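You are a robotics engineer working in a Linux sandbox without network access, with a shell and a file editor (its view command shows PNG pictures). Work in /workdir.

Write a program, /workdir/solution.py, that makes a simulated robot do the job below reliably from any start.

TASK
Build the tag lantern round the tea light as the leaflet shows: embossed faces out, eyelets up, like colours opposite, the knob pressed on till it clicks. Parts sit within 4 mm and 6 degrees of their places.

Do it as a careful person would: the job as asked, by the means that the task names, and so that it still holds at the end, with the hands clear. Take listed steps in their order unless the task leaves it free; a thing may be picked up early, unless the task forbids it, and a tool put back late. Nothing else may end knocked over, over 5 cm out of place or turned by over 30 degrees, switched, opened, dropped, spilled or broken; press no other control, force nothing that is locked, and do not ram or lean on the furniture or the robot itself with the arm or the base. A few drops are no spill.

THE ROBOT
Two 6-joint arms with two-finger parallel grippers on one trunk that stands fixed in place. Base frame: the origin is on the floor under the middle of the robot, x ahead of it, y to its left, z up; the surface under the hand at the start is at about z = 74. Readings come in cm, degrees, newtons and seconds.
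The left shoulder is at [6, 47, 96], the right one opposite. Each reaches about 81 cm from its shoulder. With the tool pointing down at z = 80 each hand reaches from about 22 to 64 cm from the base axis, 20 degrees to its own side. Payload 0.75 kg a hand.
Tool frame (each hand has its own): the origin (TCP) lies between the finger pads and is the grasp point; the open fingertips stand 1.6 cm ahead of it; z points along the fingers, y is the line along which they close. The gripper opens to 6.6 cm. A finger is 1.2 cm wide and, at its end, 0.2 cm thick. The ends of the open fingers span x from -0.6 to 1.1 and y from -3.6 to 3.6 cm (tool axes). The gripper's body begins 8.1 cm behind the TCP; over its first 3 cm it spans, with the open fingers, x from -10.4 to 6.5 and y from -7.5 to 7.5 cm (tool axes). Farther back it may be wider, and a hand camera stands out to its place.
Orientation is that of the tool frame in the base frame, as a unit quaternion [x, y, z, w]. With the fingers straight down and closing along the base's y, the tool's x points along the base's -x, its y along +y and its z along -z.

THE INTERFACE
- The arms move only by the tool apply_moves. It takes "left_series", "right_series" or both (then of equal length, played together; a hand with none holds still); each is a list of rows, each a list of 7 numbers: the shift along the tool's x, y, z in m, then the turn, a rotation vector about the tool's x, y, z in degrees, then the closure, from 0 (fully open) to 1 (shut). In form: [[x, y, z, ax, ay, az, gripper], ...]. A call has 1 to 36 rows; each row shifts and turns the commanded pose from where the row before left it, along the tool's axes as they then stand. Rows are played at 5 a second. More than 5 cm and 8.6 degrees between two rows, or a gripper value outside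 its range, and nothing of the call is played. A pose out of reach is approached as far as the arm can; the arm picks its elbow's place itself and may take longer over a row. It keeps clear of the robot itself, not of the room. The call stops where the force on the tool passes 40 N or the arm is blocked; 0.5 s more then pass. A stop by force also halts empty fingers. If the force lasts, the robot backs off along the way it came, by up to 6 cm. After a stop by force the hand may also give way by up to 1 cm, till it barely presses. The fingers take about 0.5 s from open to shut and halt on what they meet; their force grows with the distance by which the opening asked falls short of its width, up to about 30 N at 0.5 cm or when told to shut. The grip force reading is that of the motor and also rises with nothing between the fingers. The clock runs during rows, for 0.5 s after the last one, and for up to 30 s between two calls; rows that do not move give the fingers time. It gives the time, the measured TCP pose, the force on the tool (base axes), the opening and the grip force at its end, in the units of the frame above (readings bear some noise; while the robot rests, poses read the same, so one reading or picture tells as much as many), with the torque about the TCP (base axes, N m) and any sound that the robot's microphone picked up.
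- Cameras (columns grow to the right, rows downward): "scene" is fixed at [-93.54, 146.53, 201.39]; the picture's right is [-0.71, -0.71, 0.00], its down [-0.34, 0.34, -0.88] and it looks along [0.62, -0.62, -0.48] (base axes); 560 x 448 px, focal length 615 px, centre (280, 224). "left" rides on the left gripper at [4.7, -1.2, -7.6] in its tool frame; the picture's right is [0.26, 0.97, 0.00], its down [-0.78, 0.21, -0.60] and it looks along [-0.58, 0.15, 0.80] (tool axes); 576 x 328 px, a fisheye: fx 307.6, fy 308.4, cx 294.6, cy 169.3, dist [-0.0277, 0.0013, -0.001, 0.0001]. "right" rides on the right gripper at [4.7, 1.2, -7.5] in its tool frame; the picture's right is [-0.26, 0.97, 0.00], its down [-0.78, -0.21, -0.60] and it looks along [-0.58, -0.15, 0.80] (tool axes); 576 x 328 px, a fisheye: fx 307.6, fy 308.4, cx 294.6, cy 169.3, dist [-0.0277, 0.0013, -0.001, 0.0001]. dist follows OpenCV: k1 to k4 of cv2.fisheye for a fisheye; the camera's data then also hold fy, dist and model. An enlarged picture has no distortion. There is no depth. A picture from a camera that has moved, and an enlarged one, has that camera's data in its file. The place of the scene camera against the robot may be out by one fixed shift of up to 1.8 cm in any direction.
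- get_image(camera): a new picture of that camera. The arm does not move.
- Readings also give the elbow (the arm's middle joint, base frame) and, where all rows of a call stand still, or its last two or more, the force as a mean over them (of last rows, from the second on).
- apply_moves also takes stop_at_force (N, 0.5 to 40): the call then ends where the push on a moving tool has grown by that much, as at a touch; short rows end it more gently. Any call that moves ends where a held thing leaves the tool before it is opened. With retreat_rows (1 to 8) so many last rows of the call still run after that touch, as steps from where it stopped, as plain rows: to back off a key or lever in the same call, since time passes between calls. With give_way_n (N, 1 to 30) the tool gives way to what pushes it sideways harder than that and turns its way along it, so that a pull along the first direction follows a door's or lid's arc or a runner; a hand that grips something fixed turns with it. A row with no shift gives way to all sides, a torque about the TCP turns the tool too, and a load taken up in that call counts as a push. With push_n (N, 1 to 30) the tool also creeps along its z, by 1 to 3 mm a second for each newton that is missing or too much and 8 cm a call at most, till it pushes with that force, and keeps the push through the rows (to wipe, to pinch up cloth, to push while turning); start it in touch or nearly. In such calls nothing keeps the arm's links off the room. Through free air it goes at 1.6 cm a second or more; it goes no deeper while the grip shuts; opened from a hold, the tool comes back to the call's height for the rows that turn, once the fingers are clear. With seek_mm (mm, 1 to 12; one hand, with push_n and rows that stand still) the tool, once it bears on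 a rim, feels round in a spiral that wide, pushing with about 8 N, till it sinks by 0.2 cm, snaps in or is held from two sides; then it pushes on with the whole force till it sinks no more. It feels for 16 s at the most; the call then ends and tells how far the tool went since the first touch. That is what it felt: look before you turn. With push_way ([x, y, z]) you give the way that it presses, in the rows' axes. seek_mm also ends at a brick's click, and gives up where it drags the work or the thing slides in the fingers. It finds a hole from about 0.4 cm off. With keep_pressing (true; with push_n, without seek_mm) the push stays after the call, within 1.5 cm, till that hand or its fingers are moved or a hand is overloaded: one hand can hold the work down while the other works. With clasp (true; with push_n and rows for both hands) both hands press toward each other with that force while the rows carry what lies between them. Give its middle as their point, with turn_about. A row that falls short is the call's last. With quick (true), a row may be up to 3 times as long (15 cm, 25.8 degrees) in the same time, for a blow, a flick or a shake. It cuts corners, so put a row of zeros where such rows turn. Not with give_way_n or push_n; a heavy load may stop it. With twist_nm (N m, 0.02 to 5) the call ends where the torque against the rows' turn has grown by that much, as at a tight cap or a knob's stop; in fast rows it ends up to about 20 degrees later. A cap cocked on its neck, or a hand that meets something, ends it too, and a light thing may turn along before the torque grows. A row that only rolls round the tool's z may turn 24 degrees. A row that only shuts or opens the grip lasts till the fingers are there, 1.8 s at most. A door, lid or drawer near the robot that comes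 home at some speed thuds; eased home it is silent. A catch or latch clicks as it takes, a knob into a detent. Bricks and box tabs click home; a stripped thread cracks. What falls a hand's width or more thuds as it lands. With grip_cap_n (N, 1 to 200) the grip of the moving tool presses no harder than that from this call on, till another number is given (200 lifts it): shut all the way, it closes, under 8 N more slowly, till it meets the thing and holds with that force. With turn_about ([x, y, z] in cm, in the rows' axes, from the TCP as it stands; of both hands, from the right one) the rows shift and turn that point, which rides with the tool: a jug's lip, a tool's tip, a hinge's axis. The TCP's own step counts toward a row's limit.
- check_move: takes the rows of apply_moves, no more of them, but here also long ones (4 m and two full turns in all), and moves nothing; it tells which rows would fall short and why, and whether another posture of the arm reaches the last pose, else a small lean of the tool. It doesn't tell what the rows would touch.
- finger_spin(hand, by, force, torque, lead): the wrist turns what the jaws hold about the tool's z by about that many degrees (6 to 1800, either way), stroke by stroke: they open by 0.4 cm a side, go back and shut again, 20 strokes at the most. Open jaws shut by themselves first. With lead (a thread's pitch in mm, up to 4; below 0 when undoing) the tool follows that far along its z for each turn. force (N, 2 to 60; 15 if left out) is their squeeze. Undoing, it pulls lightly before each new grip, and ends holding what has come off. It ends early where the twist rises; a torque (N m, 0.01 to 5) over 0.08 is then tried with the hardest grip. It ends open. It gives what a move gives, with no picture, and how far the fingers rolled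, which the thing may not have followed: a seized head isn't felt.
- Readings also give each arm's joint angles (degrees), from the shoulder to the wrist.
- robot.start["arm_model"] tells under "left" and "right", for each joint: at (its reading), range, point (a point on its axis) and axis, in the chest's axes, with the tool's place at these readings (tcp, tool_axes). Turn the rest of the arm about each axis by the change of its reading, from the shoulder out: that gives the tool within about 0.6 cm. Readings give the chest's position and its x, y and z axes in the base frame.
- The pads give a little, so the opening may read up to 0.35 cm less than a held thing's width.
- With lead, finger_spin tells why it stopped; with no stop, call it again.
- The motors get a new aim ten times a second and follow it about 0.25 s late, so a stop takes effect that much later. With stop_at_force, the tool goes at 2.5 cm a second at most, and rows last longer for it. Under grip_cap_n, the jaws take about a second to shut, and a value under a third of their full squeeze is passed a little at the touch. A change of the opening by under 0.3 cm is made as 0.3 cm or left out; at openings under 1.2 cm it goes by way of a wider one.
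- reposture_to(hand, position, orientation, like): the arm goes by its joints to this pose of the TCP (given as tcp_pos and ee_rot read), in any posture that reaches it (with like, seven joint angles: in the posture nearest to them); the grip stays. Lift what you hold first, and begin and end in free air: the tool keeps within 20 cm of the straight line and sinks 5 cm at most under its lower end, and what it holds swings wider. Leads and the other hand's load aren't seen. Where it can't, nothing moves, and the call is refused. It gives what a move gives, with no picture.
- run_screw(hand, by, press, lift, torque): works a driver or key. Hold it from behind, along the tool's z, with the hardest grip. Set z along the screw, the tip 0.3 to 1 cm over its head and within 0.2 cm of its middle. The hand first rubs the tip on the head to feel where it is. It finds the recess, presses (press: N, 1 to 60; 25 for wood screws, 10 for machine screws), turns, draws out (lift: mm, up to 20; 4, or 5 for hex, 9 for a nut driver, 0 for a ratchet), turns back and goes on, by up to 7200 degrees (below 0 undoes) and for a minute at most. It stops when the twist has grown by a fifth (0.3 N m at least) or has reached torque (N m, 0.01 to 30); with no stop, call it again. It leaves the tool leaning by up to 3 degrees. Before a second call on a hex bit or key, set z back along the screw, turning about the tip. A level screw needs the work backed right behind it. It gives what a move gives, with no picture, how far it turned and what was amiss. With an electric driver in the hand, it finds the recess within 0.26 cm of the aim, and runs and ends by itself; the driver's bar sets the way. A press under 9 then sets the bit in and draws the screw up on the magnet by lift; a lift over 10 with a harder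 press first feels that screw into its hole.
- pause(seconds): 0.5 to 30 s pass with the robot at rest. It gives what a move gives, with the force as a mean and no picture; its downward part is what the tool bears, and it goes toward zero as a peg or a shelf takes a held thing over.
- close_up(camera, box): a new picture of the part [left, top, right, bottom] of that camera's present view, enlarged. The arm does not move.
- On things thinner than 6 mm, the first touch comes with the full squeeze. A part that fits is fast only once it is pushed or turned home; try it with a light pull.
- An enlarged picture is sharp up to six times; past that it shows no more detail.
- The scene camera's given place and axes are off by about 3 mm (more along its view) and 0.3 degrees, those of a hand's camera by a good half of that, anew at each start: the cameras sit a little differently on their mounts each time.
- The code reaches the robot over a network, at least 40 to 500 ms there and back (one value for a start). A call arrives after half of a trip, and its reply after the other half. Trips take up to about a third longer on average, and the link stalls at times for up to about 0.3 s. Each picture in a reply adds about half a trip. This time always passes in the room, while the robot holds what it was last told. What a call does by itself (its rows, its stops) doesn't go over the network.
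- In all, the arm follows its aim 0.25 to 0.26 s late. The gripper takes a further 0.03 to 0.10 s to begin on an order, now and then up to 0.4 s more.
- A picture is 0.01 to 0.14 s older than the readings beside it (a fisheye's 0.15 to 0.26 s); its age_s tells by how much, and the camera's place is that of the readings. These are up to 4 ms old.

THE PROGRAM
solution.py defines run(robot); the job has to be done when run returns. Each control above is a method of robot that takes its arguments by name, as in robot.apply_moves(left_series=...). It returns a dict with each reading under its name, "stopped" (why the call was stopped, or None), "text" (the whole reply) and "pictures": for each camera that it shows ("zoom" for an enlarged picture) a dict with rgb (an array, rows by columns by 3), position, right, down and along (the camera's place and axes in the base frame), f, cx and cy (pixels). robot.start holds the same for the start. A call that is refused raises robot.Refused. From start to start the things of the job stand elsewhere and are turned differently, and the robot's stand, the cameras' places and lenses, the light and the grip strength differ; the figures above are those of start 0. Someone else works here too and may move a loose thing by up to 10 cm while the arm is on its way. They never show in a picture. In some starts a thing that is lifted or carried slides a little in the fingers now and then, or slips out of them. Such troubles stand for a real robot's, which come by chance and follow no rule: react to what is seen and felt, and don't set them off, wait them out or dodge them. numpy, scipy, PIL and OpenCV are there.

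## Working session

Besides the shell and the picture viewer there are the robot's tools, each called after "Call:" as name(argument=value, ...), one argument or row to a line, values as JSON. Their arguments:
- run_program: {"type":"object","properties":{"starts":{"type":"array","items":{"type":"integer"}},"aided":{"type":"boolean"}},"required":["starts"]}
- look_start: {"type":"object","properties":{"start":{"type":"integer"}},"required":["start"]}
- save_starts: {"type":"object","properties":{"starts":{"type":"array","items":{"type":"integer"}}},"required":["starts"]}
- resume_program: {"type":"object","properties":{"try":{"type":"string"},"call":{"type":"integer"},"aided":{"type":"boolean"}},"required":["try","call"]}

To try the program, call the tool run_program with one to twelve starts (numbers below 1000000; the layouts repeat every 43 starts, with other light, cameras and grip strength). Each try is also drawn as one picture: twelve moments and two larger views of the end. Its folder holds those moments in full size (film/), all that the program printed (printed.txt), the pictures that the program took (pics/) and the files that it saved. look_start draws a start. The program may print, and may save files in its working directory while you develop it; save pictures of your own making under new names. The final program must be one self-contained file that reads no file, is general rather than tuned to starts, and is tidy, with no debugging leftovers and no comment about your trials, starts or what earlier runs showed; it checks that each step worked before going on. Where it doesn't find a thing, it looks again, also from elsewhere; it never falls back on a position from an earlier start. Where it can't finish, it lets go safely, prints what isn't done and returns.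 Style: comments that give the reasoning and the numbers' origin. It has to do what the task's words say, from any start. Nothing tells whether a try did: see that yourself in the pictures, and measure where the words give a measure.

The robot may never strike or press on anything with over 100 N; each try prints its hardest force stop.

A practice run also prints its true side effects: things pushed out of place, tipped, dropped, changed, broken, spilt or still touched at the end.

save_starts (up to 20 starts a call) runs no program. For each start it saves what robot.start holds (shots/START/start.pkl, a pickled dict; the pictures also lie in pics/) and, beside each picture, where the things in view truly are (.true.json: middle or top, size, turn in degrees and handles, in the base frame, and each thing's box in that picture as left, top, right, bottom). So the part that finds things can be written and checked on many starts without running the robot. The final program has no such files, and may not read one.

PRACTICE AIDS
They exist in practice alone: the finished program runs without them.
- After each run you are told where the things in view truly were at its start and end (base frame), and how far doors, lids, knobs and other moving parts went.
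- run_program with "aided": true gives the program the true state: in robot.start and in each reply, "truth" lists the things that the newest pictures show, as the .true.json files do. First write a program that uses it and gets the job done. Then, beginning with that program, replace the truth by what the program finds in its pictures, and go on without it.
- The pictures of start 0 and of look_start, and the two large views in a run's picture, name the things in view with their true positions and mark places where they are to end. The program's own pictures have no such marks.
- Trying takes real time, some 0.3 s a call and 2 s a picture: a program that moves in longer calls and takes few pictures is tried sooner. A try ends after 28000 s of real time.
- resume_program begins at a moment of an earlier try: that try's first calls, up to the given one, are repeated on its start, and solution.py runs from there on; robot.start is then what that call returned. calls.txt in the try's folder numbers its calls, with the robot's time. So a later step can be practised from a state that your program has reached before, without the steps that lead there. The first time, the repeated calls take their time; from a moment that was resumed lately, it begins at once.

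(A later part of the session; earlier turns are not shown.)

Call:
run_program(
  starts=[1,5,7,9,12,13,16,20,23,24,29,30],
  aided=true,
)

```text
start 1: the program ran to its end; ended at 19 s after 8 calls; force stops 0; side effects: none; picture: runs/020_start1/film.png
truly, at the start (base frame, cm): lantern foot middle [50.5, 1.0, 75.1], turned -37.0 degrees; battery tea light middle [51.9, 12.1, 76.3], turned 124.0 degrees; grooved post middle [63.2, 34.3, 81.5], turned -96.0 degrees; grooved post middle [62.6, 28.4, 81.5], turned -96.0 degrees; grooved post middle [62.0, 22.4, 81.5], turned -96.0 degrees; grooved post middle [61.5, 16.4, 81.5], turned -96.0 degrees; pink pierced tag middle [54.0, -23.0, 80.2], turned -90.0 degrees; teal pierced tag middle [54.0, -34.0, 80.2], turned -90.0 degrees; pink pierced tag middle [60.0, -34.0, 80.2], turned -90.0 degrees; teal pierced tag middle [60.0, -23.0, 80.2], turned -90.0 degrees; lantern top frame middle [48.7, 34.2, 76.1], turned 45.0 degrees; copper roof middle [47.6, -16.9, 77.5], turned -84.0 degrees; roof knob middle [47.5, -43.1, 75.1], turned 136.0 degrees; lantern tag board middle [50.0, -28.5, 75.5], turned -90.0 degrees
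truly, at the end (base frame, cm): lantern foot middle [50.5, 1.0, 75.1], turned -37.0 degrees; battery tea light middle [51.9, 12.1, 76.3], turned 124.0 degrees; grooved post middle [63.2, 34.3, 81.5], turned -96.0 degrees; grooved post middle [62.6, 28.4, 81.5], turned -96.0 degrees; grooved post middle [62.0, 22.4, 81.5], turned -96.0 degrees; grooved post middle [61.5, 16.4, 81.5], turned -96.0 degrees; pink pierced tag middle [54.0, -23.0, 80.2], turned -90.0 degrees; teal pierced tag middle [54.0, -34.0, 80.2], turned -90.0 degrees; pink pierced tag middle [60.0, -34.0, 80.2], turned -90.0 degrees; teal pierced tag middle [60.0, -23.0, 80.2], turned -90.0 degrees; lantern top frame middle [48.7, 34.2, 76.1], turned 45.0 degrees; copper roof middle [47.6, -16.9, 77.5], turned -84.0 degrees; roof knob middle [47.5, -43.1, 75.1], turned 136.0 degrees; lantern tag board middle [50.0, -28.5, 75.5], turned -90.0 degrees; lantern post board middle [53.9, 26.2, 75.1], turned -96.0 degrees

start 5: the program ran to its end; ended at 18 s after 8 calls; force stops 0; side effects: none; picture: runs/020_start5/film.png
truly, at the start (base frame, cm): lantern foot middle [55.5, -6.5, 75.1], turned 133.0 degrees; battery tea light middle [50.5, 10.0, 76.6], turned -52.0 degrees; grooved post middle [60.8, 28.2, 81.5], turned -89.0 degrees; grooved post middle [60.9, 22.2, 81.5], turned -89.0 degrees; grooved post middle [60.9, 16.2, 81.5], turned -89.0 degrees; grooved post middle [61.0, 10.2, 81.5], turned -89.0 degrees; pink pierced tag middle [54.3, -25.6, 80.2], turned -88.0 degrees; teal pierced tag middle [54.7, -36.6, 80.2], turned -88.0 degrees; pink pierced tag middle [60.7, -36.4, 80.2], turned -88.0 degrees; teal pierced tag middle [60.3, -25.4, 80.2], turned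 -88.0 degrees; lantern top frame middle [49.1, 28.1, 76.0], turned 152.0 degrees; copper roof middle [37.0, -41.5, 77.3], turned -67.0 degrees; roof knob middle [46.4, -35.5, 75.9], turned 127.0 degrees; lantern tag board middle [50.5, -31.3, 75.5], turned -88.0 degrees; inking leaflet middle [73.1, 86.0, 85.3], turned -90.0 degrees
truly, at the end (base frame, cm): lantern foot middle [55.5, -6.5, 75.1], turned 133.0 degrees; battery tea light middle [50.5, 10.0, 76.6], turned -52.0 degrees; grooved post middle [60.8, 28.2, 81.5], turned -89.0 degrees; grooved post middle [60.9, 22.2, 81.5], turned -89.0 degrees; grooved post middle [60.9, 16.2, 81.5], turned -89.0 degrees; grooved post middle [61.0, 10.2, 81.5], turned -89.0 degrees; pink pierced tag middle [54.3, -25.6, 80.2], turned -88.0 degrees; teal pierced tag middle [54.7, -36.6, 80.2], turned -88.0 degrees; pink pierced tag middle [60.7, -36.4, 80.2], turned -88.0 degrees; teal pierced tag middle [60.3, -25.4, 80.2], turned -88.0 degrees; lantern top frame middle [49.1, 28.1, 76.0], turned 152.0 degrees; copper roof middle [37.0, -41.5, 77.3], turned -67.0 degrees; roof knob middle [46.4, -35.5, 75.9], turned 127.0 degrees; lantern post board middle [52.4, 19.1, 75.1], turned -89.0 degrees; lantern tag board middle [50.5, -31.3, 75.5], turned -88.0 degrees

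start 7: the program ran to its end; ended at 20 s after 8 calls; force stops 0; side effects: none; picture: runs/020_start7/film.png
truly, at the start (base frame, cm): lantern foot middle [34.9, -2.2, 75.1], turned 35.0 degrees; battery tea light middle [47.2, 12.3, 76.3], turned -179.0 degrees; grooved post middle [48.5, 35.5, 81.5], turned -90.0 degrees; grooved post middle [48.5, 29.5, 81.5], turned -90.0 degrees; grooved post middle [48.5, 23.5, 81.5], turned -90.0 degrees; grooved post middle [48.5, 17.5, 81.5], turned -90.0 degrees; pink pierced tag middle [42.7, -21.2, 80.2], turned -86.0 degrees; teal pierced tag middle [43.4, -32.2, 80.2], turned -86.0 degrees; pink pierced tag middle [49.4, -31.8, 80.2], turned -86.0 degrees; teal pierced tag middle [48.7, -20.8, 80.2], turned -86.0 degrees; lantern top frame middle [41.2, 39.7, 75.5], turned 94.0 degrees; copper roof middle [33.6, -16.3, 77.5], turned 112.0 degrees; roof knob middle [35.1, -29.3, 75.9], turned 141.0 degrees; lantern tag board middle [39.1, -27.0, 75.5], turned -86.0 degrees; lantern post board middle [40.0, 26.5, 75.1], turned -90.0 degrees; lantern leaflet middle [71.4, -2.6, 87.3], turned -76.0 degrees
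truly, at the end (base frame, cm): lantern foot middle [34.9, -2.2, 75.1], turned 35.0 degrees; battery tea light middle [47.2, 12.3, 76.3], turned -179.0 degrees; grooved post middle [48.5, 35.5, 81.5], turned -90.0 degrees; grooved post middle [48.5, 29.5, 81.5], turned -90.0 degrees; grooved post middle [48.5, 23.5, 81.5], turned -90.0 degrees; grooved post middle [48.5, 17.5, 81.5], turned -90.0 degrees; pink pierced tag middle [42.7, -21.2, 80.2], turned -86.0 degrees; teal pierced tag middle [43.4, -32.2, 80.2], turned -86.0 degrees; pink pierced tag middle [49.4, -31.8, 80.2], turned -86.0 degrees; teal pierced tag middle [48.7, -20.8, 80.2], turned -86.0 degrees; lantern top frame middle [41.2, 39.7, 75.5], turned 94.0 degrees; copper roof middle [33.6, -16.3, 77.5], turned 112.0 degrees; roof knob middle [35.1, -29.3, 75.9], turned 141.0 degrees; lantern tag board middle [39.1, -27.0, 75.5], turned -86.0 degrees; lantern post board middle [40.0, 26.5, 75.1], turned -90.0 degrees

start 9: the program ran to its end; ended at 17 s after 8 calls; force stops 0; side effects: none; picture: runs/020_start9/film.png
truly, at the start (base frame, cm): lantern foot middle [51.5, -1.2, 75.1], turned -68.0 degrees; battery tea light middle [59.3, 32.2, 76.3], turned -37.0 degrees; grooved post middle [53.5, 35.5, 81.5], turned -90.0 degrees; grooved post middle [53.5, 29.5, 81.5], turned -90.0 degrees; grooved post middle [53.5, 23.5, 81.5], turned -90.0 degrees; grooved post middle [53.5, 17.5, 81.5], turned -90.0 degrees; pink pierced tag middle [49.0, -23.0, 80.2], turned -90.0 degrees; teal pierced tag middle [49.0, -34.0, 80.2], turned -90.0 degrees; pink pierced tag middle [55.0, -34.0, 80.2], turned -90.0 degrees; teal pierced tag middle [55.0, -23.0, 80.2],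 turned -90.0 degrees; lantern top frame middle [43.4, 38.0, 75.8], turned 144.0 degrees; copper roof middle [35.0, -16.7, 77.4], turned -156.0 degrees; roof knob middle [43.6, -29.7, 75.9], turned 143.0 degrees; lantern tag board middle [45.0, -28.5, 75.5], turned -90.0 degrees; lantern post board middle [45.0, 26.5, 75.1], turned -90.0 degrees
truly, at the end (base frame, cm): lantern foot middle [51.5, -1.2, 75.1], turned -68.0 degrees; battery tea light middle [59.3, 32.2, 76.3], turned -37.0 degrees; grooved post middle [53.5, 35.5, 81.5], turned -90.0 degrees; grooved post middle [53.5, 29.5, 81.5], turned -90.0 degrees; grooved post middle [53.5, 23.5, 81.5], turned -90.0 degrees; grooved post middle [53.5, 17.5, 81.5], turned -90.0 degrees; pink pierced tag middle [49.0, -23.0, 80.2], turned -90.0 degrees; teal pierced tag middle [49.0, -34.0, 80.2], turned -90.0 degrees; pink pierced tag middle [55.0, -34.0, 80.2], turned -90.0 degrees; teal pierced tag middle [55.0, -23.0, 80.2], turned -90.0 degrees; lantern top frame middle [43.4, 38.0, 75.8], turned 144.0 degrees; copper roof middle [35.0, -16.7, 77.4], turned -156.0 degrees; roof knob middle [43.6, -29.7, 75.9], turned 143.0 degrees; lantern post board middle [45.0, 26.5, 75.1], turned -90.0 degrees; lantern tag board middle [45.0, -28.5, 75.5], turned -90.0 degrees

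start 12: the program ran to its end; ended at 19 s after 8 calls; force stops 0; side effects: none; picture: runs/020_start12/film.png
truly, at the start (base frame, cm): lantern foot middle [43.4, -0.3, 75.1], turned 150.0 degrees; battery tea light middle [54.1, 40.7, 76.3], turned 133.0 degrees; grooved post middle [53.5, 35.5, 81.5], turned -90.0 degrees; grooved post middle [53.5, 29.5, 81.5], turned -90.0 degrees; grooved post middle [53.5, 23.5, 81.5], turned -90.0 degrees; grooved post middle [53.5, 17.5, 81.5], turned -90.0 degrees; pink pierced tag middle [48.3, -20.1, 80.2], turned -85.0 degrees; teal pierced tag middle [49.1, -31.1, 80.2], turned -85.0 degrees; pink pierced tag middle [55.1, -30.6, 80.2], turned -85.0 degrees; teal pierced tag middle [54.2, -19.6, 80.2], turned -85.0 degrees; lantern top frame middle [42.4, 36.7, 75.8], turned 17.0 degrees; copper roof middle [32.0, -22.0, 77.4], turned -107.0 degrees; roof knob middle [46.3, -35.7, 75.9], turned 43.0 degrees; lantern tag board middle [44.7, -25.9, 75.5], turned -85.0 degrees; lantern post board middle [45.0, 26.5, 75.1], turned -90.0 degrees; lantern leaflet middle [75.0, 5.5, 87.3], turned -101.0 degrees
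truly, at the end (base frame, cm): lantern foot middle [43.4, -0.3, 75.1], turned 150.0 degrees; battery tea light middle [54.1, 40.7, 76.3], turned 133.0 degrees; grooved post middle [53.5, 35.5, 81.5], turned -90.0 degrees; grooved post middle [53.5, 29.5, 81.5], turned -90.0 degrees; grooved post middle [53.5, 23.5, 81.5], turned -90.0 degrees; grooved post middle [53.5, 17.5, 81.5], turned -90.0 degrees; pink pierced tag middle [48.3, -20.1, 80.2], turned -85.0 degrees; teal pierced tag middle [49.1, -31.1, 80.2], turned -85.0 degrees; pink pierced tag middle [55.1, -30.6, 80.2], turned -85.0 degrees; teal pierced tag middle [54.2, -19.6, 80.2], turned -85.0 degrees; lantern top frame middle [42.4, 36.7, 75.8], turned 17.0 degrees; copper roof middle [32.0, -22.0, 77.4], turned -107.0 degrees; roof knob middle [46.3, -35.7, 75.9], turned 43.0 degrees; lantern tag board middle [44.7, -25.9, 75.5], turned -85.0 degrees; lantern post board middle [45.0, 26.5, 75.1], turned -90.0 degrees

start 13: the program ran to its end; ended at 17 s after 8 calls; force stops 0; side effects: none; picture: runs/020_start13/film.png
truly, at the start (base frame, cm): lantern foot middle [51.8, -7.7, 75.1], turned 50.0 degrees; battery tea light middle [30.7, 28.4, 76.4], turned 61.0 degrees; grooved post middle [53.0, 26.4, 81.5], turned -91.0 degrees; grooved post middle [52.9, 20.4, 81.5], turned -91.0 degrees; grooved post middle [52.8, 14.4, 81.5], turned -91.0 degrees; grooved post middle [52.7, 8.4, 81.5], turned -91.0 degrees; pink pierced tag middle [48.4, -27.7, 80.2], turned -91.0 degrees; teal pierced tag middle [48.3, -38.7, 80.2], turned -91.0 degrees; pink pierced tag middle [54.3, -38.8, 80.2], turned -91.0 degrees; teal pierced tag middle [54.4, -27.8, 80.2], turned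 -91.0 degrees; lantern top frame middle [43.3, 28.0, 75.9], turned 51.0 degrees; copper roof middle [32.8, -32.6, 77.5], turned 88.0 degrees; roof knob middle [40.2, -41.3, 75.9], turned 143.0 degrees; lantern post board middle [44.3, 17.5, 75.1], turned -91.0 degrees; lantern tag board middle [44.4, -33.2, 75.5], turned -91.0 degrees
truly, at the end (base frame, cm): lantern foot middle [51.8, -7.7, 75.1], turned 50.0 degrees; battery tea light middle [30.7, 28.4, 76.4], turned 61.0 degrees; grooved post middle [53.0, 26.4, 81.5], turned -91.0 degrees; grooved post middle [52.9, 20.4, 81.5], turned -91.0 degrees; grooved post middle [52.8, 14.4, 81.5], turned -91.0 degrees; grooved post middle [52.7, 8.4, 81.5], turned -91.0 degrees; pink pierced tag middle [48.4, -27.7, 80.2], turned -91.0 degrees; teal pierced tag middle [48.3, -38.7, 80.2], turned -91.0 degrees; pink pierced tag middle [54.3, -38.8, 80.2], turned -91.0 degrees; teal pierced tag middle [54.4, -27.8, 80.2], turned -91.0 degrees; lantern top frame middle [43.3, 28.0, 75.9], turned 51.0 degrees; copper roof middle [32.8, -32.6, 77.5], turned 88.0 degrees; roof knob middle [40.2, -41.3, 75.9], turned 143.0 degrees; lantern post board middle [44.3, 17.5, 75.1], turned -91.0 degrees; lantern tag board middle [44.4, -33.2, 75.5], turned -91.0 degrees

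start 16: the program ran to its end; ended at 16 s after 8 calls; force stops 0; side effects: none; picture: runs/020_start16/film.png
truly, at the start (base frame, cm): lantern foot middle [53.0, -2.5, 75.1], turned 78.0 degrees; battery tea light middle [53.7, 12.2, 76.3], turned -167.0 degrees; grooved post middle [58.5, 35.5, 81.5], turned -90.0 degrees; grooved post middle [58.5, 29.5, 81.5], turned -90.0 degrees; grooved post middle [58.5, 23.5, 81.5], turned -90.0 degrees; grooved post middle [58.5, 17.5, 81.5], turned -90.0 degrees; pink pierced tag middle [53.4, -21.0, 80.2], turned -86.0 degrees; teal pierced tag middle [54.3, -32.0, 80.2], turned -86.0 degrees; pink pierced tag middle [60.3, -31.6, 80.2], turned -86.0 degrees; teal pierced tag middle [59.4, -20.6, 80.2], turned -86.0 degrees; lantern top frame middle [47.1, 34.2, 76.1], turned -143.0 degrees; copper roof middle [38.3, -26.3, 77.5], turned 8.0 degrees; roof knob middle [51.3, -29.9, 75.9], turned -10.0 degrees; lantern post board middle [50.0, 26.5, 75.1], turned -90.0 degrees; lantern tag board middle [49.9, -26.8, 75.5], turned -86.0 degrees; lantern leaflet middle [78.6, 1.3, 87.3], turned -94.0 degrees
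truly, at the end (base frame, cm): lantern foot middle [53.0, -2.5, 75.1], turned 78.0 degrees; battery tea light middle [53.7, 12.2, 76.3], turned -167.0 degrees; grooved post middle [58.5, 35.5, 81.5], turned -90.0 degrees; grooved post middle [58.5, 29.5, 81.5], turned -90.0 degrees; grooved post middle [58.5, 23.5, 81.5], turned -90.0 degrees; grooved post middle [58.5, 17.5, 81.5], turned -90.0 degrees; pink pierced tag middle [53.4, -21.0, 80.2], turned -86.0 degrees; teal pierced tag middle [54.3, -32.0, 80.2], turned -86.0 degrees; pink pierced tag middle [60.3, -31.6, 80.2], turned -86.0 degrees; teal pierced tag middle [59.4, -20.6, 80.2], turned -86.0 degrees; lantern top frame middle [47.1, 34.2, 76.1], turned -143.0 degrees; copper roof middle [38.3, -26.3, 77.5], turned 8.0 degrees; roof knob middle [51.3, -29.9, 75.9], turned -10.0 degrees; lantern tag board middle [49.9, -26.8, 75.5], turned -86.0 degrees; lantern post board middle [50.0, 26.5, 75.1], turned -90.0 degrees

start 20: the program ran to its end; ended at 18 s after 8 calls; force stops 0; side effects: none; picture: runs/020_start20/film.png
truly, at the start (base frame, cm): lantern foot middle [45.1, -3.3, 75.1], turned -25.0 degrees; battery tea light middle [53.5, 10.2, 76.6], turned 106.0 degrees; grooved post middle [62.8, 28.5, 81.5], turned -102.0 degrees; grooved post middle [61.5, 22.6, 81.5], turned -102.0 degrees; grooved post middle [60.2, 16.8, 81.5], turned -102.0 degrees; grooved post middle [58.9, 10.9, 81.5], turned -102.0 degrees; pink pierced tag middle [54.0, -28.0, 80.2], turned -90.0 degrees; teal pierced tag middle [54.0, -39.0, 80.2], turned -90.0 degrees; pink pierced tag middle [60.0, -39.0, 80.2], turned -90.0 degrees; teal pierced tag middle [60.0, -28.0, 80.2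], turned -90.0 degrees; lantern top frame middle [50.2, 22.3, 75.9], turned -125.0 degrees; copper roof middle [35.3, -45.3, 77.1], turned 97.0 degrees; roof knob middle [45.1, -37.4, 75.9], turned 5.0 degrees; lantern tag board middle [50.0, -33.5, 75.5], turned -90.0 degrees
truly, at the end (base frame, cm): lantern foot middle [45.1, -3.3, 75.1], turned -25.0 degrees; battery tea light middle [53.5, 10.2, 76.6], turned 106.0 degrees; grooved post middle [62.8, 28.5, 81.5], turned -102.0 degrees; grooved post middle [61.5, 22.6, 81.5], turned -102.0 degrees; grooved post middle [60.2, 16.8, 81.5], turned -102.0 degrees; grooved post middle [58.9, 10.9, 81.5], turned -102.0 degrees; pink pierced tag middle [54.0, -28.0, 80.2], turned -90.0 degrees; teal pierced tag middle [54.0, -39.0, 80.2], turned -90.0 degrees; pink pierced tag middle [60.0, -39.0, 80.2], turned -90.0 degrees; teal pierced tag middle [60.0, -28.0, 80.2], turned -90.0 degrees; lantern top frame middle [50.2, 22.3, 75.9], turned -125.0 degrees; copper roof middle [35.3, -45.3, 77.1], turned 97.0 degrees; roof knob middle [45.1, -37.4, 75.9], turned 5.0 degrees; lantern post board middle [52.5, 21.5, 75.1], turned -102.0 degrees; lantern tag board middle [50.0, -33.5, 75.5], turned -90.0 degrees

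start 23: the program ran to its end; ended at 17 s after 8 calls; force stops 0; side effects: none; picture: runs/020_start23/film.png
truly, at the start (base frame, cm): lantern foot middle [46.7, -1.9, 75.1], turned 5.0 degrees; battery tea light middle [53.5, 13.7, 76.3], turned 42.0 degrees; grooved post middle [52.0, 33.1, 81.5], turned -102.0 degrees; grooved post middle [50.7, 27.2, 81.5], turned -102.0 degrees; grooved post middle [49.5, 21.4, 81.5], turned -102.0 degrees; grooved post middle [48.2, 15.5, 81.5], turned -102.0 degrees; pink pierced tag middle [44.0, -23.0, 80.2], turned -90.0 degrees; teal pierced tag middle [44.0, -34.0, 80.2], turned -90.0 degrees; pink pierced tag middle [50.0, -34.0, 80.2], turned -90.0 degrees; teal pierced tag middle [50.0, -23.0, 80.2], turned -90.0 degrees; lantern top frame middle [38.0, 38.0, 76.0], turned 91.0 degrees; copper roof middle [30.8, -16.6, 77.4], turned -6.0 degrees; roof knob middle [44.7, -45.9, 75.1], turned 115.0 degrees; lantern tag board middle [40.0, -28.5, 75.5], turned -90.0 degrees; lantern post board middle [41.8, 26.1, 75.1], turned -102.0 degrees
truly, at the end (base frame, cm): lantern foot middle [46.7, -1.9, 75.1], turned 5.0 degrees; battery tea light middle [53.5, 13.7, 76.3], turned 42.0 degrees; grooved post middle [52.0, 33.1, 81.5], turned -102.0 degrees; grooved post middle [50.7, 27.2, 81.5], turned -102.0 degrees; grooved post middle [49.5, 21.4, 81.5], turned -102.0 degrees; grooved post middle [48.2, 15.5, 81.5], turned -102.0 degrees; pink pierced tag middle [44.0, -23.0, 80.2], turned -90.0 degrees; teal pierced tag middle [44.0, -34.0, 80.2], turned -90.0 degrees; pink pierced tag middle [50.0, -34.0, 80.2], turned -90.0 degrees; teal pierced tag middle [50.0, -23.0, 80.2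], turned -90.0 degrees; lantern top frame middle [38.0, 38.0, 76.0], turned 91.0 degrees; copper roof middle [30.8, -16.6, 77.4], turned -6.0 degrees; roof knob middle [44.7, -45.9, 75.1], turned 115.0 degrees; lantern post board middle [41.8, 26.1, 75.1], turned -102.0 degrees; lantern tag board middle [40.0, -28.5, 75.5], turned -90.0 degrees

start 24: the program ran to its end; ended at 17 s after 8 calls; force stops 0; side effects: none; picture: runs/020_start24/film.png
truly, at the start (base frame, cm): lantern foot middle [53.0, -3.6, 75.1], turned -58.0 degrees; battery tea light middle [44.2, 11.2, 76.6], turned -148.0 degrees; grooved post middle [61.0, 29.2, 81.5], turned -85.0 degrees; grooved post middle [61.5, 23.2, 81.5], turned -85.0 degrees; grooved post middle [62.0, 17.2, 81.5], turned -85.0 degrees; grooved post middle [62.5, 11.3, 81.5], turned -85.0 degrees; pink pierced tag middle [51.9, -27.6, 80.2], turned -76.0 degrees; teal pierced tag middle [54.6, -38.3, 80.2], turned -76.0 degrees; pink pierced tag middle [60.4, -36.8, 80.2], turned -76.0 degrees; teal pierced tag middle [57.8, -26.1, 80.2], turned -76.0 degrees; lantern top frame middle [50.5, 26.7, 76.1], turned -103.0 degrees; copper roof middle [37.3, -25.4, 77.5], turned 131.0 degrees; roof knob middle [47.8, -37.8, 75.9], turned 166.0 degrees; lantern tag board middle [49.4, -33.9, 75.5], turned -76.0 degrees; inking leaflet middle [73.1, 86.0, 85.3], turned -90.0 degrees
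truly, at the end (base frame, cm): lantern foot middle [53.0, -3.6, 75.1], turned -58.0 degrees; battery tea light middle [44.2, 11.2, 76.6], turned -148.0 degrees; grooved post middle [61.0, 29.2, 81.5], turned -85.0 degrees; grooved post middle [61.5, 23.2, 81.5], turned -85.0 degrees; grooved post middle [62.0, 17.2, 81.5], turned -85.0 degrees; grooved post middle [62.5, 11.3, 81.5], turned -85.0 degrees; pink pierced tag middle [51.9, -27.6, 80.2], turned -76.0 degrees; teal pierced tag middle [54.6, -38.3, 80.2], turned -76.0 degrees; pink pierced tag middle [60.4, -36.8, 80.2], turned -76.0 degrees; teal pierced tag middle [57.8, -26.1, 80.2], turned -76.0 degrees; lantern top frame middle [50.5, 26.7, 76.1], turned -103.0 degrees; copper roof middle [37.3, -25.4, 77.5], turned 131.0 degrees; roof knob middle [47.8, -37.8, 75.9], turned 166.0 degrees; lantern post board middle [53.3, 19.5, 75.1], turned -85.0 degrees; lantern tag board middle [49.4, -33.9, 75.5], turned -76.0 degrees

start 29: the program ran to its end; ended at 15 s after 8 calls; force stops 0; side effects: none; picture: runs/020_start29/film.png
truly, at the start (base frame, cm): lantern foot middle [39.1, -8.3, 75.1], turned -149.0 degrees; battery tea light middle [44.4, 2.9, 76.6], turned 143.0 degrees; grooved post middle [55.0, 25.2, 81.5], turned -85.0 degrees; grooved post middle [55.6, 19.2, 81.5], turned -85.0 degrees; grooved post middle [56.1, 13.2, 81.5], turned -85.0 degrees; grooved post middle [56.6, 7.3, 81.5], turned -85.0 degrees; pink pierced tag middle [47.4, -31.3, 80.2], turned -87.0 degrees; teal pierced tag middle [48.1, -42.2, 80.2], turned -87.0 degrees; pink pierced tag middle [54.1, -41.9, 80.2], turned -87.0 degrees; teal pierced tag middle [53.4, -30.9, 80.2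], turned -87.0 degrees; lantern top frame middle [41.1, 26.8, 75.8], turned 16.0 degrees; copper roof middle [32.4, -26.5, 77.5], turned -178.0 degrees; roof knob middle [38.4, -52.9, 75.1], turned 154.0 degrees; lantern tag board middle [43.8, -37.0, 75.5], turned -87.0 degrees; inking leaflet middle [68.1, 81.0, 85.3], turned -90.0 degrees
truly, at the end (base frame, cm): lantern foot middle [39.1, -8.3, 75.1], turned -149.0 degrees; battery tea light middle [44.4, 2.9, 76.6], turned 143.0 degrees; grooved post middle [55.0, 25.2, 81.5], turned -85.0 degrees; grooved post middle [55.6, 19.2, 81.5], turned -85.0 degrees; grooved post middle [56.1, 13.2, 81.5], turned -85.0 degrees; grooved post middle [56.6, 7.3, 81.5], turned -85.0 degrees; pink pierced tag middle [47.4, -31.3, 80.2], turned -87.0 degrees; teal pierced tag middle [48.1, -42.2, 80.2], turned -87.0 degrees; pink pierced tag middle [54.1, -41.9, 80.2], turned -87.0 degrees; teal pierced tag middle [53.4, -30.9, 80.2], turned -87.0 degrees; lantern top frame middle [41.1, 26.8, 75.8], turned 16.0 degrees; copper roof middle [32.4, -26.5, 77.5], turned -178.0 degrees; roof knob middle [38.4, -52.9, 75.1], turned 154.0 degrees; lantern post board middle [47.4, 15.5, 75.1], turned -85.0 degrees; lantern tag board middle [43.8, -37.0, 75.5], turned -87.0 degrees

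start 30: the program ran to its end; ended at 16 s after 8 calls; force stops 0; side effects: none; picture: runs/020_start30/film.png
truly, at the start (base frame, cm): lantern foot middle [47.4, -0.1, 75.1], turned 140.0 degrees; battery tea light middle [46.4, 14.7, 76.6], turned 146.0 degrees; grooved post middle [56.6, 35.4, 81.5], turned -91.0 degrees; grooved post middle [56.4, 29.4, 81.5], turned -91.0 degrees; grooved post middle [56.3, 23.4, 81.5], turned -91.0 degrees; grooved post middle [56.1, 17.4, 81.5], turned -91.0 degrees; pink pierced tag middle [47.8, -20.3, 80.2], turned -86.0 degrees; teal pierced tag middle [48.5, -31.3, 80.2], turned -86.0 degrees; pink pierced tag middle [54.5, -30.9, 80.2], turned -86.0 degrees; teal pierced tag middle [53.8, -19.9, 80.2], turned -86.0 degrees; lantern top frame middle [42.4, 28.6, 76.1], turned 90.0 degrees; copper roof middle [30.3, -34.3, 77.2], turned 47.0 degrees; roof knob middle [47.6, -43.4, 75.1], turned 46.0 degrees; lantern tag board middle [44.1, -26.0, 75.5], turned -86.0 degrees; lantern post board middle [47.9, 26.7, 75.1], turned -91.0 degrees; lantern leaflet middle [75.4, -2.1, 87.3], turned -85.0 degrees
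truly, at the end (base frame, cm): lantern foot middle [47.4, -0.1, 75.1], turned 140.0 degrees; battery tea light middle [46.4, 14.7, 76.6], turned 146.0 degrees; grooved post middle [56.6, 35.4, 81.5], turned -91.0 degrees; grooved post middle [56.4, 29.4, 81.5], turned -91.0 degrees; grooved post middle [56.3, 23.4, 81.5], turned -91.0 degrees; grooved post middle [56.1, 17.4, 81.5], turned -91.0 degrees; pink pierced tag middle [47.8, -20.3, 80.2], turned -86.0 degrees; teal pierced tag middle [48.5, -31.3, 80.2], turned -86.0 degrees; pink pierced tag middle [54.5, -30.9, 80.2], turned -86.0 degrees; teal pierced tag middle [53.8, -19.9, 80.2], turned -86.0 degrees; lantern top frame middle [42.4, 28.6, 76.1], turned 90.0 degrees; copper roof middle [30.3, -34.3, 77.2], turned 47.0 degrees; lantern tag board middle [44.1, -26.0, 75.5], turned -86.0 degrees; lantern post board middle [47.9, 26.7, 75.1], turned -91.0 degrees
```

```bash
cd /workdir; ls; ls runs | tail -20; wc -l src/*.py dev/*.py; cat src/p10_geometry.py src/p15_colours.py src/p20_shapes.py
```

```text
dev
log.txt
mont.py
pics
runs
shots
solution.py
src
start0
012_start10
013_start10
014_start10
015_start10
016_start10
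017_start10
018_start10
019_start10
020_start1
020_start12
020_start13
020_start16
020_start20
020_start23
020_start24
020_start29
020_start30
020_start5
020_start7
020_start9
  109 src/p10_geometry.py
   41 src/p15_colours.py
  219 src/p20_shapes.py
  244 src/p30_vision.py
  252 src/p40_arm.py
  164 src/p50_cell.py
   25 dev/a1.py
   16 dev/a2.py
   12 dev/a3.py
   15 dev/a4.py
    8 dev/a5.py
   15 dev/a6.py
    5 dev/a7.py
   78 dev/dims.py
   15 dev/e1.py
   16 dev/e2.py
  110 dev/exp.py
   45 dev/fit0.py
   70 dev/lib0.py
   52 dev/lib1.py
   30 dev/load.py
    7 dev/meas.py
   13 dev/t1.py
   14 dev/t2.py
   14 dev/t3.py
   14 dev/t4.py
 1603 total
import functools
import itertools

import cv2
import numpy as np
from scipy.optimize import least_squares
from scipy.spatial import ConvexHull
from scipy.spatial.transform import Rotation

# ======================================================================================
# Geometry. Lengths are in cm and angles in degrees; a pose is a 4 x 4 matrix.
# ======================================================================================

UP = np.array([0.0, 0.0, 1.0])
DOWN = np.diag([-1.0, 1.0, -1.0])  # the tool's axes with the fingers straight down
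RAD = np.pi / 180


def turn(vector):
    """The rotation matrix of a rotation vector."""
    return cv2.Rodrigues(np.asarray(vector, float) * RAD)[0]


def turn_of(R):
    return Rotation.from_matrix(R[:3, :3]).as_rotvec() / RAD


def pose(at=(0, 0, 0), R=None):
    T = np.eye(4)
    T[:3, 3] = at
    if R is not None:
        T[:3, :3] = R
    return T


def upright(at, yaw=0.0):
    return pose(at, turn([0, 0, yaw]))


def inverse(T):
    return pose(-T[:3, :3].T @ T[:3, 3], T[:3, :3].T)


def apply(T, points):
    return np.asarray(points, float) @ T[:3, :3].T + T[:3, 3]


def shifted(T, by):
    """T moved along the base's axes."""
    return pose(T[:3, 3] + by, T[:3, :3])


def twist(six):
    return pose(six[:3], turn(six[3:]))


def difference(A, B):
    """Shift and turn that lead from pose B to pose A, in the base's axes."""
    return np.r_[A[:3, 3] - B[:3, 3], turn_of(A[:3, :3] @ B[:3, :3].T)]


def unit(v):
    return v / np.maximum(np.linalg.norm(v, axis=-1, keepdims=True), 1e-12)


def yaw_of(T):
    return np.arctan2(T[1, 0], T[0, 0]) / RAD


def tilt_of(T):
    return np.arccos(np.clip(T[2, 2], -1, 1)) / RAD


def bearing(v):
    return np.arctan2(v[1], v[0]) / RAD


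def heading(angle):
    return np.array([np.cos(angle * RAD), np.sin(angle * RAD), 0.0])


def wrap(angle, period=360.0):
    return (angle + period / 2) % period - period / 2


def tool(at, toward=0.0, lean=0.0, roll=0.0):
    """A tool pose: the fingers point down, leaning `toward` a compass direction."""
    return pose(at, turn([0, 0, toward]) @ turn([0, -lean, 0]) @ DOWN @ turn([0, 0, roll]))


def box_corners(x, y, z):
    return np.array(list(itertools.product(x, y, z)), float)


def square_stack(*levels):
    """Corners of squares about the z axis, given as (half width, z)."""
    return np.vstack([box_corners((-h, h), (-h, h), (z,)) for h, z in levels])


def round_stack(*levels, sides=32):
    """Points on circles about the z axis, given as (radius, z)."""
    a = np.arange(sides) * 2 * np.pi / sides
    return np.vstack([np.c_[r * np.cos(a), r * np.sin(a), np.full(sides, z)] for r, z in levels])


def hull_planes(points):
    """The planes (normal, offset) of a convex hull; inside is where all are negative."""
    planes = ConvexHull(points).equations
    return planes[np.unique(np.round(planes, 4) + 0.0, axis=0, return_index=True)[1]]


# ======================================================================================
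# Colours. Each test takes pixels (R, G, B) and tells from 0 to 1 how well they fit.
# ======================================================================================

def ramp(value, none, full):
    return np.clip((value - none) / (full - none), 0, 1)


def is_black(rgb):
    return ramp(rgb.max(-1), 95, 60)


def is_walnut(rgb):
    return ramp(rgb[..., 0], 170, 140) * ramp(rgb[..., 0] - rgb[..., 2], -4, 4)


def is_pink(rgb):
    red = rgb[..., 0] + 8
    return ramp(rgb[..., 1] / red, 0.66, 0.54) * ramp((rgb[..., 2] - rgb[..., 1]) / red, -0.10, -0.02)


def is_teal(rgb):
    return ramp((rgb[..., 1] - rgb[..., 0]) / (rgb[..., 1] + 12), 0.04, 0.2)


def is_copper(rgb):
    red = rgb[..., 0] + 4
    return np.maximum(ramp(rgb[..., 1] / red, 0.64, 0.54) * ramp((rgb[..., 1] - rgb[..., 2]) / red, 0.02, 0.08),
                      0.7 * ramp(red, 215, 245))


def is_white(rgb):
    return ramp(rgb[..., 2] / (rgb[..., 0] + 4), 0.55, 0.68) * ramp(rgb[..., 1], 50, 80)


def is_card(rgb):
    red = rgb[..., 0] + 4
    return (ramp(rgb[..., 1] / red, 0.55, 0.65) * ramp(rgb[..., 1] / red, 0.98, 0.9)
            * ramp(rgb[..., 2] / red, 0.82, 0.72) * ramp(red, 45, 75))


# ======================================================================================
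# Shapes: what the parts and the hand look like, as edges to be found in pictures and
# convex solids that hide what lies behind them.
# ======================================================================================

class Shape:
    """Edge samples (point, direction, the normals of both faces) and convex solids."""

    def __init__(self, *colours):
        self.colours = colours  # tests for what lies inside an edge; most parts have just one
        self.samples = np.zeros((0, 16))
        self.solids = []
        self.corners = np.zeros((0, 3))
        self.dots = np.zeros((0, 3))  # along the solids' edges, for measuring gaps

    def edge(self, a, b, n1, n2, smooth=False, inner=False, colour=0, sided=False, step=0.2, margin=0.08):
        """A smooth edge shows only as an outline; behind an inner one lies the part itself;
        a sided one is the rim of its first face, and shows only with that."""
        a, b = np.array(a, float), np.array(b, float)
        length = np.linalg.norm(b - a)
        margin = min(margin, length / 3)
        count = max(1, int(round((length - 2 * margin) / step)))
        at = margin + (np.arange(count) + 0.5) * (length - 2 * margin) / count
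        rest = np.r_[(b - a) / length, unit(np.array(n1, float)), unit(np.array(n2, float)), smooth, inner, colour, sided]
        rows = np.c_[a + at[:, None] * rest[:3], np.tile(rest, (count, 1))]
        self.samples = np.vstack([self.samples, rows])

    def loop(self, corners, face, hole=False, **options):
        """The rim of a flat face, or of a hole in it; corners run anticlockwise about `face`."""
        for a, b in zip(corners, np.roll(corners, -1, axis=0)):
            self.edge(a, b, face, np.cross(b - a, face) * (-1 if hole else 1), **options)

    def solid(self, points, edges=True, **options):
        hull, dots = ConvexHull(points), [self.dots]
        for i, neighbours in enumerate(hull.neighbors):
            for j in neighbours[neighbours > i]:
                n1, n2 = hull.equations[i, :3], hull.equations[j, :3]
                if n1 @ n2 < 0.9999:
                    a, b = points[np.intersect1d(hull.simplices[i], hull.simplices[j])]
                    dots.append(np.linspace(a, b, min(int(np.linalg.norm(b - a) / 0.7), 24) + 2))
                    if edges:
                        self.edge(a, b, n1, n2, **{"smooth": n1 @ n2 > 0.85, **options})
        dots = np.vstack(dots)
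        self.dots = dots[np.unique(np.round(dots / 0.25), axis=0, return_index=True)[1]]
        self.solids.append(hull_planes(points))
        self.corners = np.vstack([self.corners, points])
        self.low, self.high = self.corners.min(0), self.corners.max(0)
        return self

    def distance(self, points, far=6.0):
        """How near the nearest of the points comes (never overstated; below 0 inside)."""
        points = points[((points > self.low - far) & (points < self.high + far)).all(1)]
        if not len(points):
            return far
        return min(far, *((points @ planes[:, :3].T + planes[:, 3]).max(1).min() for planes in self.solids))

    def hides(self, eye, points):
        """Which of the points the solids hide from the eye (both in the shape's frame)."""
        hidden = np.zeros(len(points), bool)
        if not len(points) or (np.maximum(eye, points.max(0)) < self.low).any() or (
                np.minimum(eye, points.min(0)) > self.high).any():
            return hidden
        way = eye - points
        far = np.linalg.norm(way, axis=1)
        way = way / far[:, None]
        for planes in self.solids:
            height = points @ planes[:, :3].T + planes[:, 3] + 0.015  # an edge must not hide itself
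            rate = way @ planes[:, :3].T
            cross = -height / np.where(np.abs(rate) < 1e-9, 1e-9, rate)
            enter = np.where(rate < 0, cross, 0).max(1).clip(0)
            leave = np.where(rate >= 0, cross, np.inf).min(1)
            hidden |= enter < np.minimum(leave, far)
        return hidden


def gap_between(shape, T, other, U):
    """The gap between two shapes: where convex solids meet, an edge of one enters the other."""
    across = inverse(U) @ T
    corners = apply(across, shape.corners)
    apart = np.maximum(corners.min(0) - other.high, other.low - corners.max(0)).max()
    if apart > 3:
        return apart
    near = other.distance(apply(across, shape.dots))
    return min(near, shape.distance(apply(inverse(across), other.dots)))


def square(half, z, centre=(0, 0)):
    return np.array([[centre[0] + half * x, centre[1] + half * y, z]
                     for x, y in ((1, -1), (1, 1), (-1, 1), (-1, -1))])


def circle(radius, z, centre=(0, 0), sides=24):
    return round_stack((radius, z), sides=sides) + [centre[0], centre[1], 0]


TABLE_Z = 74.0
BOARD_Z = TABLE_Z + 0.8
FOOT_HEIGHT = 2.2
PITCH = 3.15  # sockets, posts and the frame's holes lie this far from both centre lines
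CORNERS = [np.array([x * PITCH, y * PITCH, 0.0]) for x, y in ((1, 1), (-1, 1), (-1, -1), (1, -1))]
SOCKET_DEPTH = 1.6
RECESS_DEPTH = 0.5
POST_LENGTH = 12.6
PIN_LENGTH = 0.8
TAG_WIDTH, TAG_HEIGHT = 5.4, 10.8
FRAME_HEIGHT = 1.0
SPIGOT_DEPTH = 1.0
CUPOLA_TOP = 3.6


def make_foot():
    """Origin: the middle of the top face."""
    shape = Shape(is_walnut)
    shape.solid(square_stack((5, -FOOT_HEIGHT), (5, 0)), edges=False)
    shape.loop(square(5, 0), UP, margin=0.5, step=0.3)
    shape.loop(square(5, -FOOT_HEIGHT)[::-1], -UP, margin=0.5, step=0.6)
    for corner in CORNERS:
        shape.loop(square(0.825, 0, corner), UP, hole=True, inner=True, margin=0.12)
    shape.loop(circle(2.0, 0, sides=40), UP, hole=True, inner=True, step=0.4)
    return shape


def make_post():
    """Origin: the middle of the lower end. A groove 0.32 wide runs down each face."""
    shape = Shape(is_black)
    top = POST_LENGTH
    shape.solid(square_stack((0.8, 0), (0.8, top)), edges=False)
    shape.solid(round_stack((0.35, top), (0.35, top + 0.5), (0.15, top + PIN_LENGTH), sides=8), edges=False)
    for k in range(4):
        x, y, _ = turn([0, 0, 90 * k]).T
        shape.edge(0.8 * (x + y), 0.8 * (x + y) + (top - 0.15) * UP, x, y, step=0.3)
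        for side in (y, -y):
            lip, mouth = 0.8 * x + 0.16 * side, 0.8 * x + 0.24 * side + top * UP
            shape.edge(lip, lip + (top - 0.3) * UP, x, -side, inner=True, step=0.7)
            shape.edge(lip, 0.8 * (x + side), x, -UP, step=0.08, margin=0.05)
            shape.edge(mouth, 0.8 * (x + side) + top * UP, x, UP, step=0.1, margin=0.04)
            shape.edge(mouth, mouth - 0.35 * x, -side, UP, inner=True, step=0.1, margin=0.04)
    return shape


def make_tag(colour):
    """Origin: the middle of the lower edge; the embossed, coloured face looks along +x."""
    shape = Shape(colour, is_card)
    y, z = TAG_WIDTH / 2, TAG_HEIGHT
    face = np.array([[0.1, y, 0], [0.1, y, z - 0.73], [0.1, y - 0.73, z],
                     [0.1, 0.73 - y, z], [0.1, -y, z - 0.73], [0.1, -y, 0]])
    shape.solid(np.vstack([face, face * [-1, 1, 1]]), edges=False)
    x = np.array([1.0, 0, 0])
    for a, b in zip(face, np.roll(face, -1, axis=0)):
        # The coloured face counts wherever it shows; the bare back and rim only where they make the outline.
        rim = unit(np.cross(b - a, x))
        shape.edge(a, b, x, rim, sided=True, step=0.25)
        shape.edge(a, b, rim, x, smooth=True, colour=1, sided=True, step=0.25)
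        shape.edge(a - 0.2 * x, b - 0.2 * x, rim, -x, smooth=True, colour=1, step=0.25)
    return shape


def make_tea_light():
    """Origin: the middle of the underside."""
    shape = Shape(is_white).solid(round_stack((1.9, 0), (1.9, 1.65), sides=40))
    return shape.solid(round_stack((0.3, 1.65), (0.42, 2.3), (0.05, 3.6), sides=8), edges=False)


def make_frame():
    """Origin: the middle of the underside."""
    shape = Shape(is_walnut)
    for k in range(4):
        shape.solid(box_corners((2.2, 4.5), (-4.5, 4.5), (0, FRAME_HEIGHT)) @ turn([0, 0, 90 * k]), edges=False)
    for z, way in ((FRAME_HEIGHT, 1), (0, -1)):
        shape.loop(square(4.5, z)[::way], way * UP, step=0.3)
        shape.loop(square(2.2, z)[::way], way * UP, hole=True, inner=True, step=0.3)
    for corner in CORNERS:
        shape.loop(circle(0.4, FRAME_HEIGHT, corner, sides=12), UP, hole=True, inner=True)
    return shape


def make_roof():
    """Origin: the middle of the eaves' underside; below it the spigot, above the cupola and its pin."""
    shape = Shape(is_copper)
    shape.solid(square_stack((4.3, 0), (4.3, 0.2), (1.47, 1.97)), step=0.3)
    shape.solid(square_stack((1.47, 1.96), (1.3, CUPOLA_TOP)), inner=True, step=0.15)
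    shape.solid(round_stack((0.3, CUPOLA_TOP), (0.3, CUPOLA_TOP + 0.55), sides=12), inner=True)
    return shape.solid(square_stack((2.1, -SPIGOT_DEPTH), (2.1, 0)), edges=False)


def make_knob():
    """Origin: the middle; the hole is in the flange, at the lower end."""
    shape = Shape(is_black).solid(round_stack((0.77, -1.1), (0.77, -0.8), sides=20), step=0.15)
    shape.loop(circle(0.29, -1.1, sides=12)[::-1], -UP, hole=True, inner=True)
    ball = (0.55, -0.7), (0.87, -0.38), (1.0, 0.05), (0.96, 0.5), (0.68, 0.9), (0.1, 1.1)
    return shape.solid(round_stack(*ball, sides=20), smooth=True, step=0.15)


@functools.lru_cache(None)
def make_hand(opening, margin=0.0):
    """The hand in its tool frame: two wedge fingers, the rail, the motor and two cameras."""
    shape = Shape()
    m = margin
    for side in (1, -1):
        finger = np.vstack([box_corners((-wide - m, wide + m), (inner - m, outer + m), (z,))
                            for wide, inner, outer, z in ((0.6, 0, 0.2, 1.6 + m), (2.8, 0.35, 2.2, -4.0),
                                                          (2.8, 0.45, 2.7, -5.5), (2.1, 0.45, 2.7, -8.1))])
        shape.solid((finger + [0, opening / 2, 0]) * [1, side, 1], edges=False)
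    for x, y, z in (((-2.2, 2.2), (-7.5, 7.5), (-10.8, -8.1)), ((-3.6, 3.6), (-4.5, 4.5), (-11.0, -10.2)),
                    ((-4.2, 2.2), (-3.0, 3.0), (-20.0, -10.2)), ((-13.5, -4.0), (-2.4, 2.4), (-15.0, -9.4)),
                    ((2.2, 6.5), (-2.4, 2.4), (-10.6, -8.1))):
        shape.solid(box_corners(*[(low - m, high + m) for low, high in (x, y, z)]), edges=False)
    return shape


def make_block(x, y, z):
    return Shape().solid(box_corners(x, y, z), edges=False)


FOREARM = make_block((-3.2, 3.2), (-3.2, 3.2), (-3, 33))
FOOT, POST, TEA_LIGHT, FRAME, ROOF = make_foot(), make_post(), make_tea_light(), make_frame(), make_roof()
PINK_TAG, TEAL_TAG, KNOB = make_tag(is_pink), make_tag(is_teal), make_knob()
```

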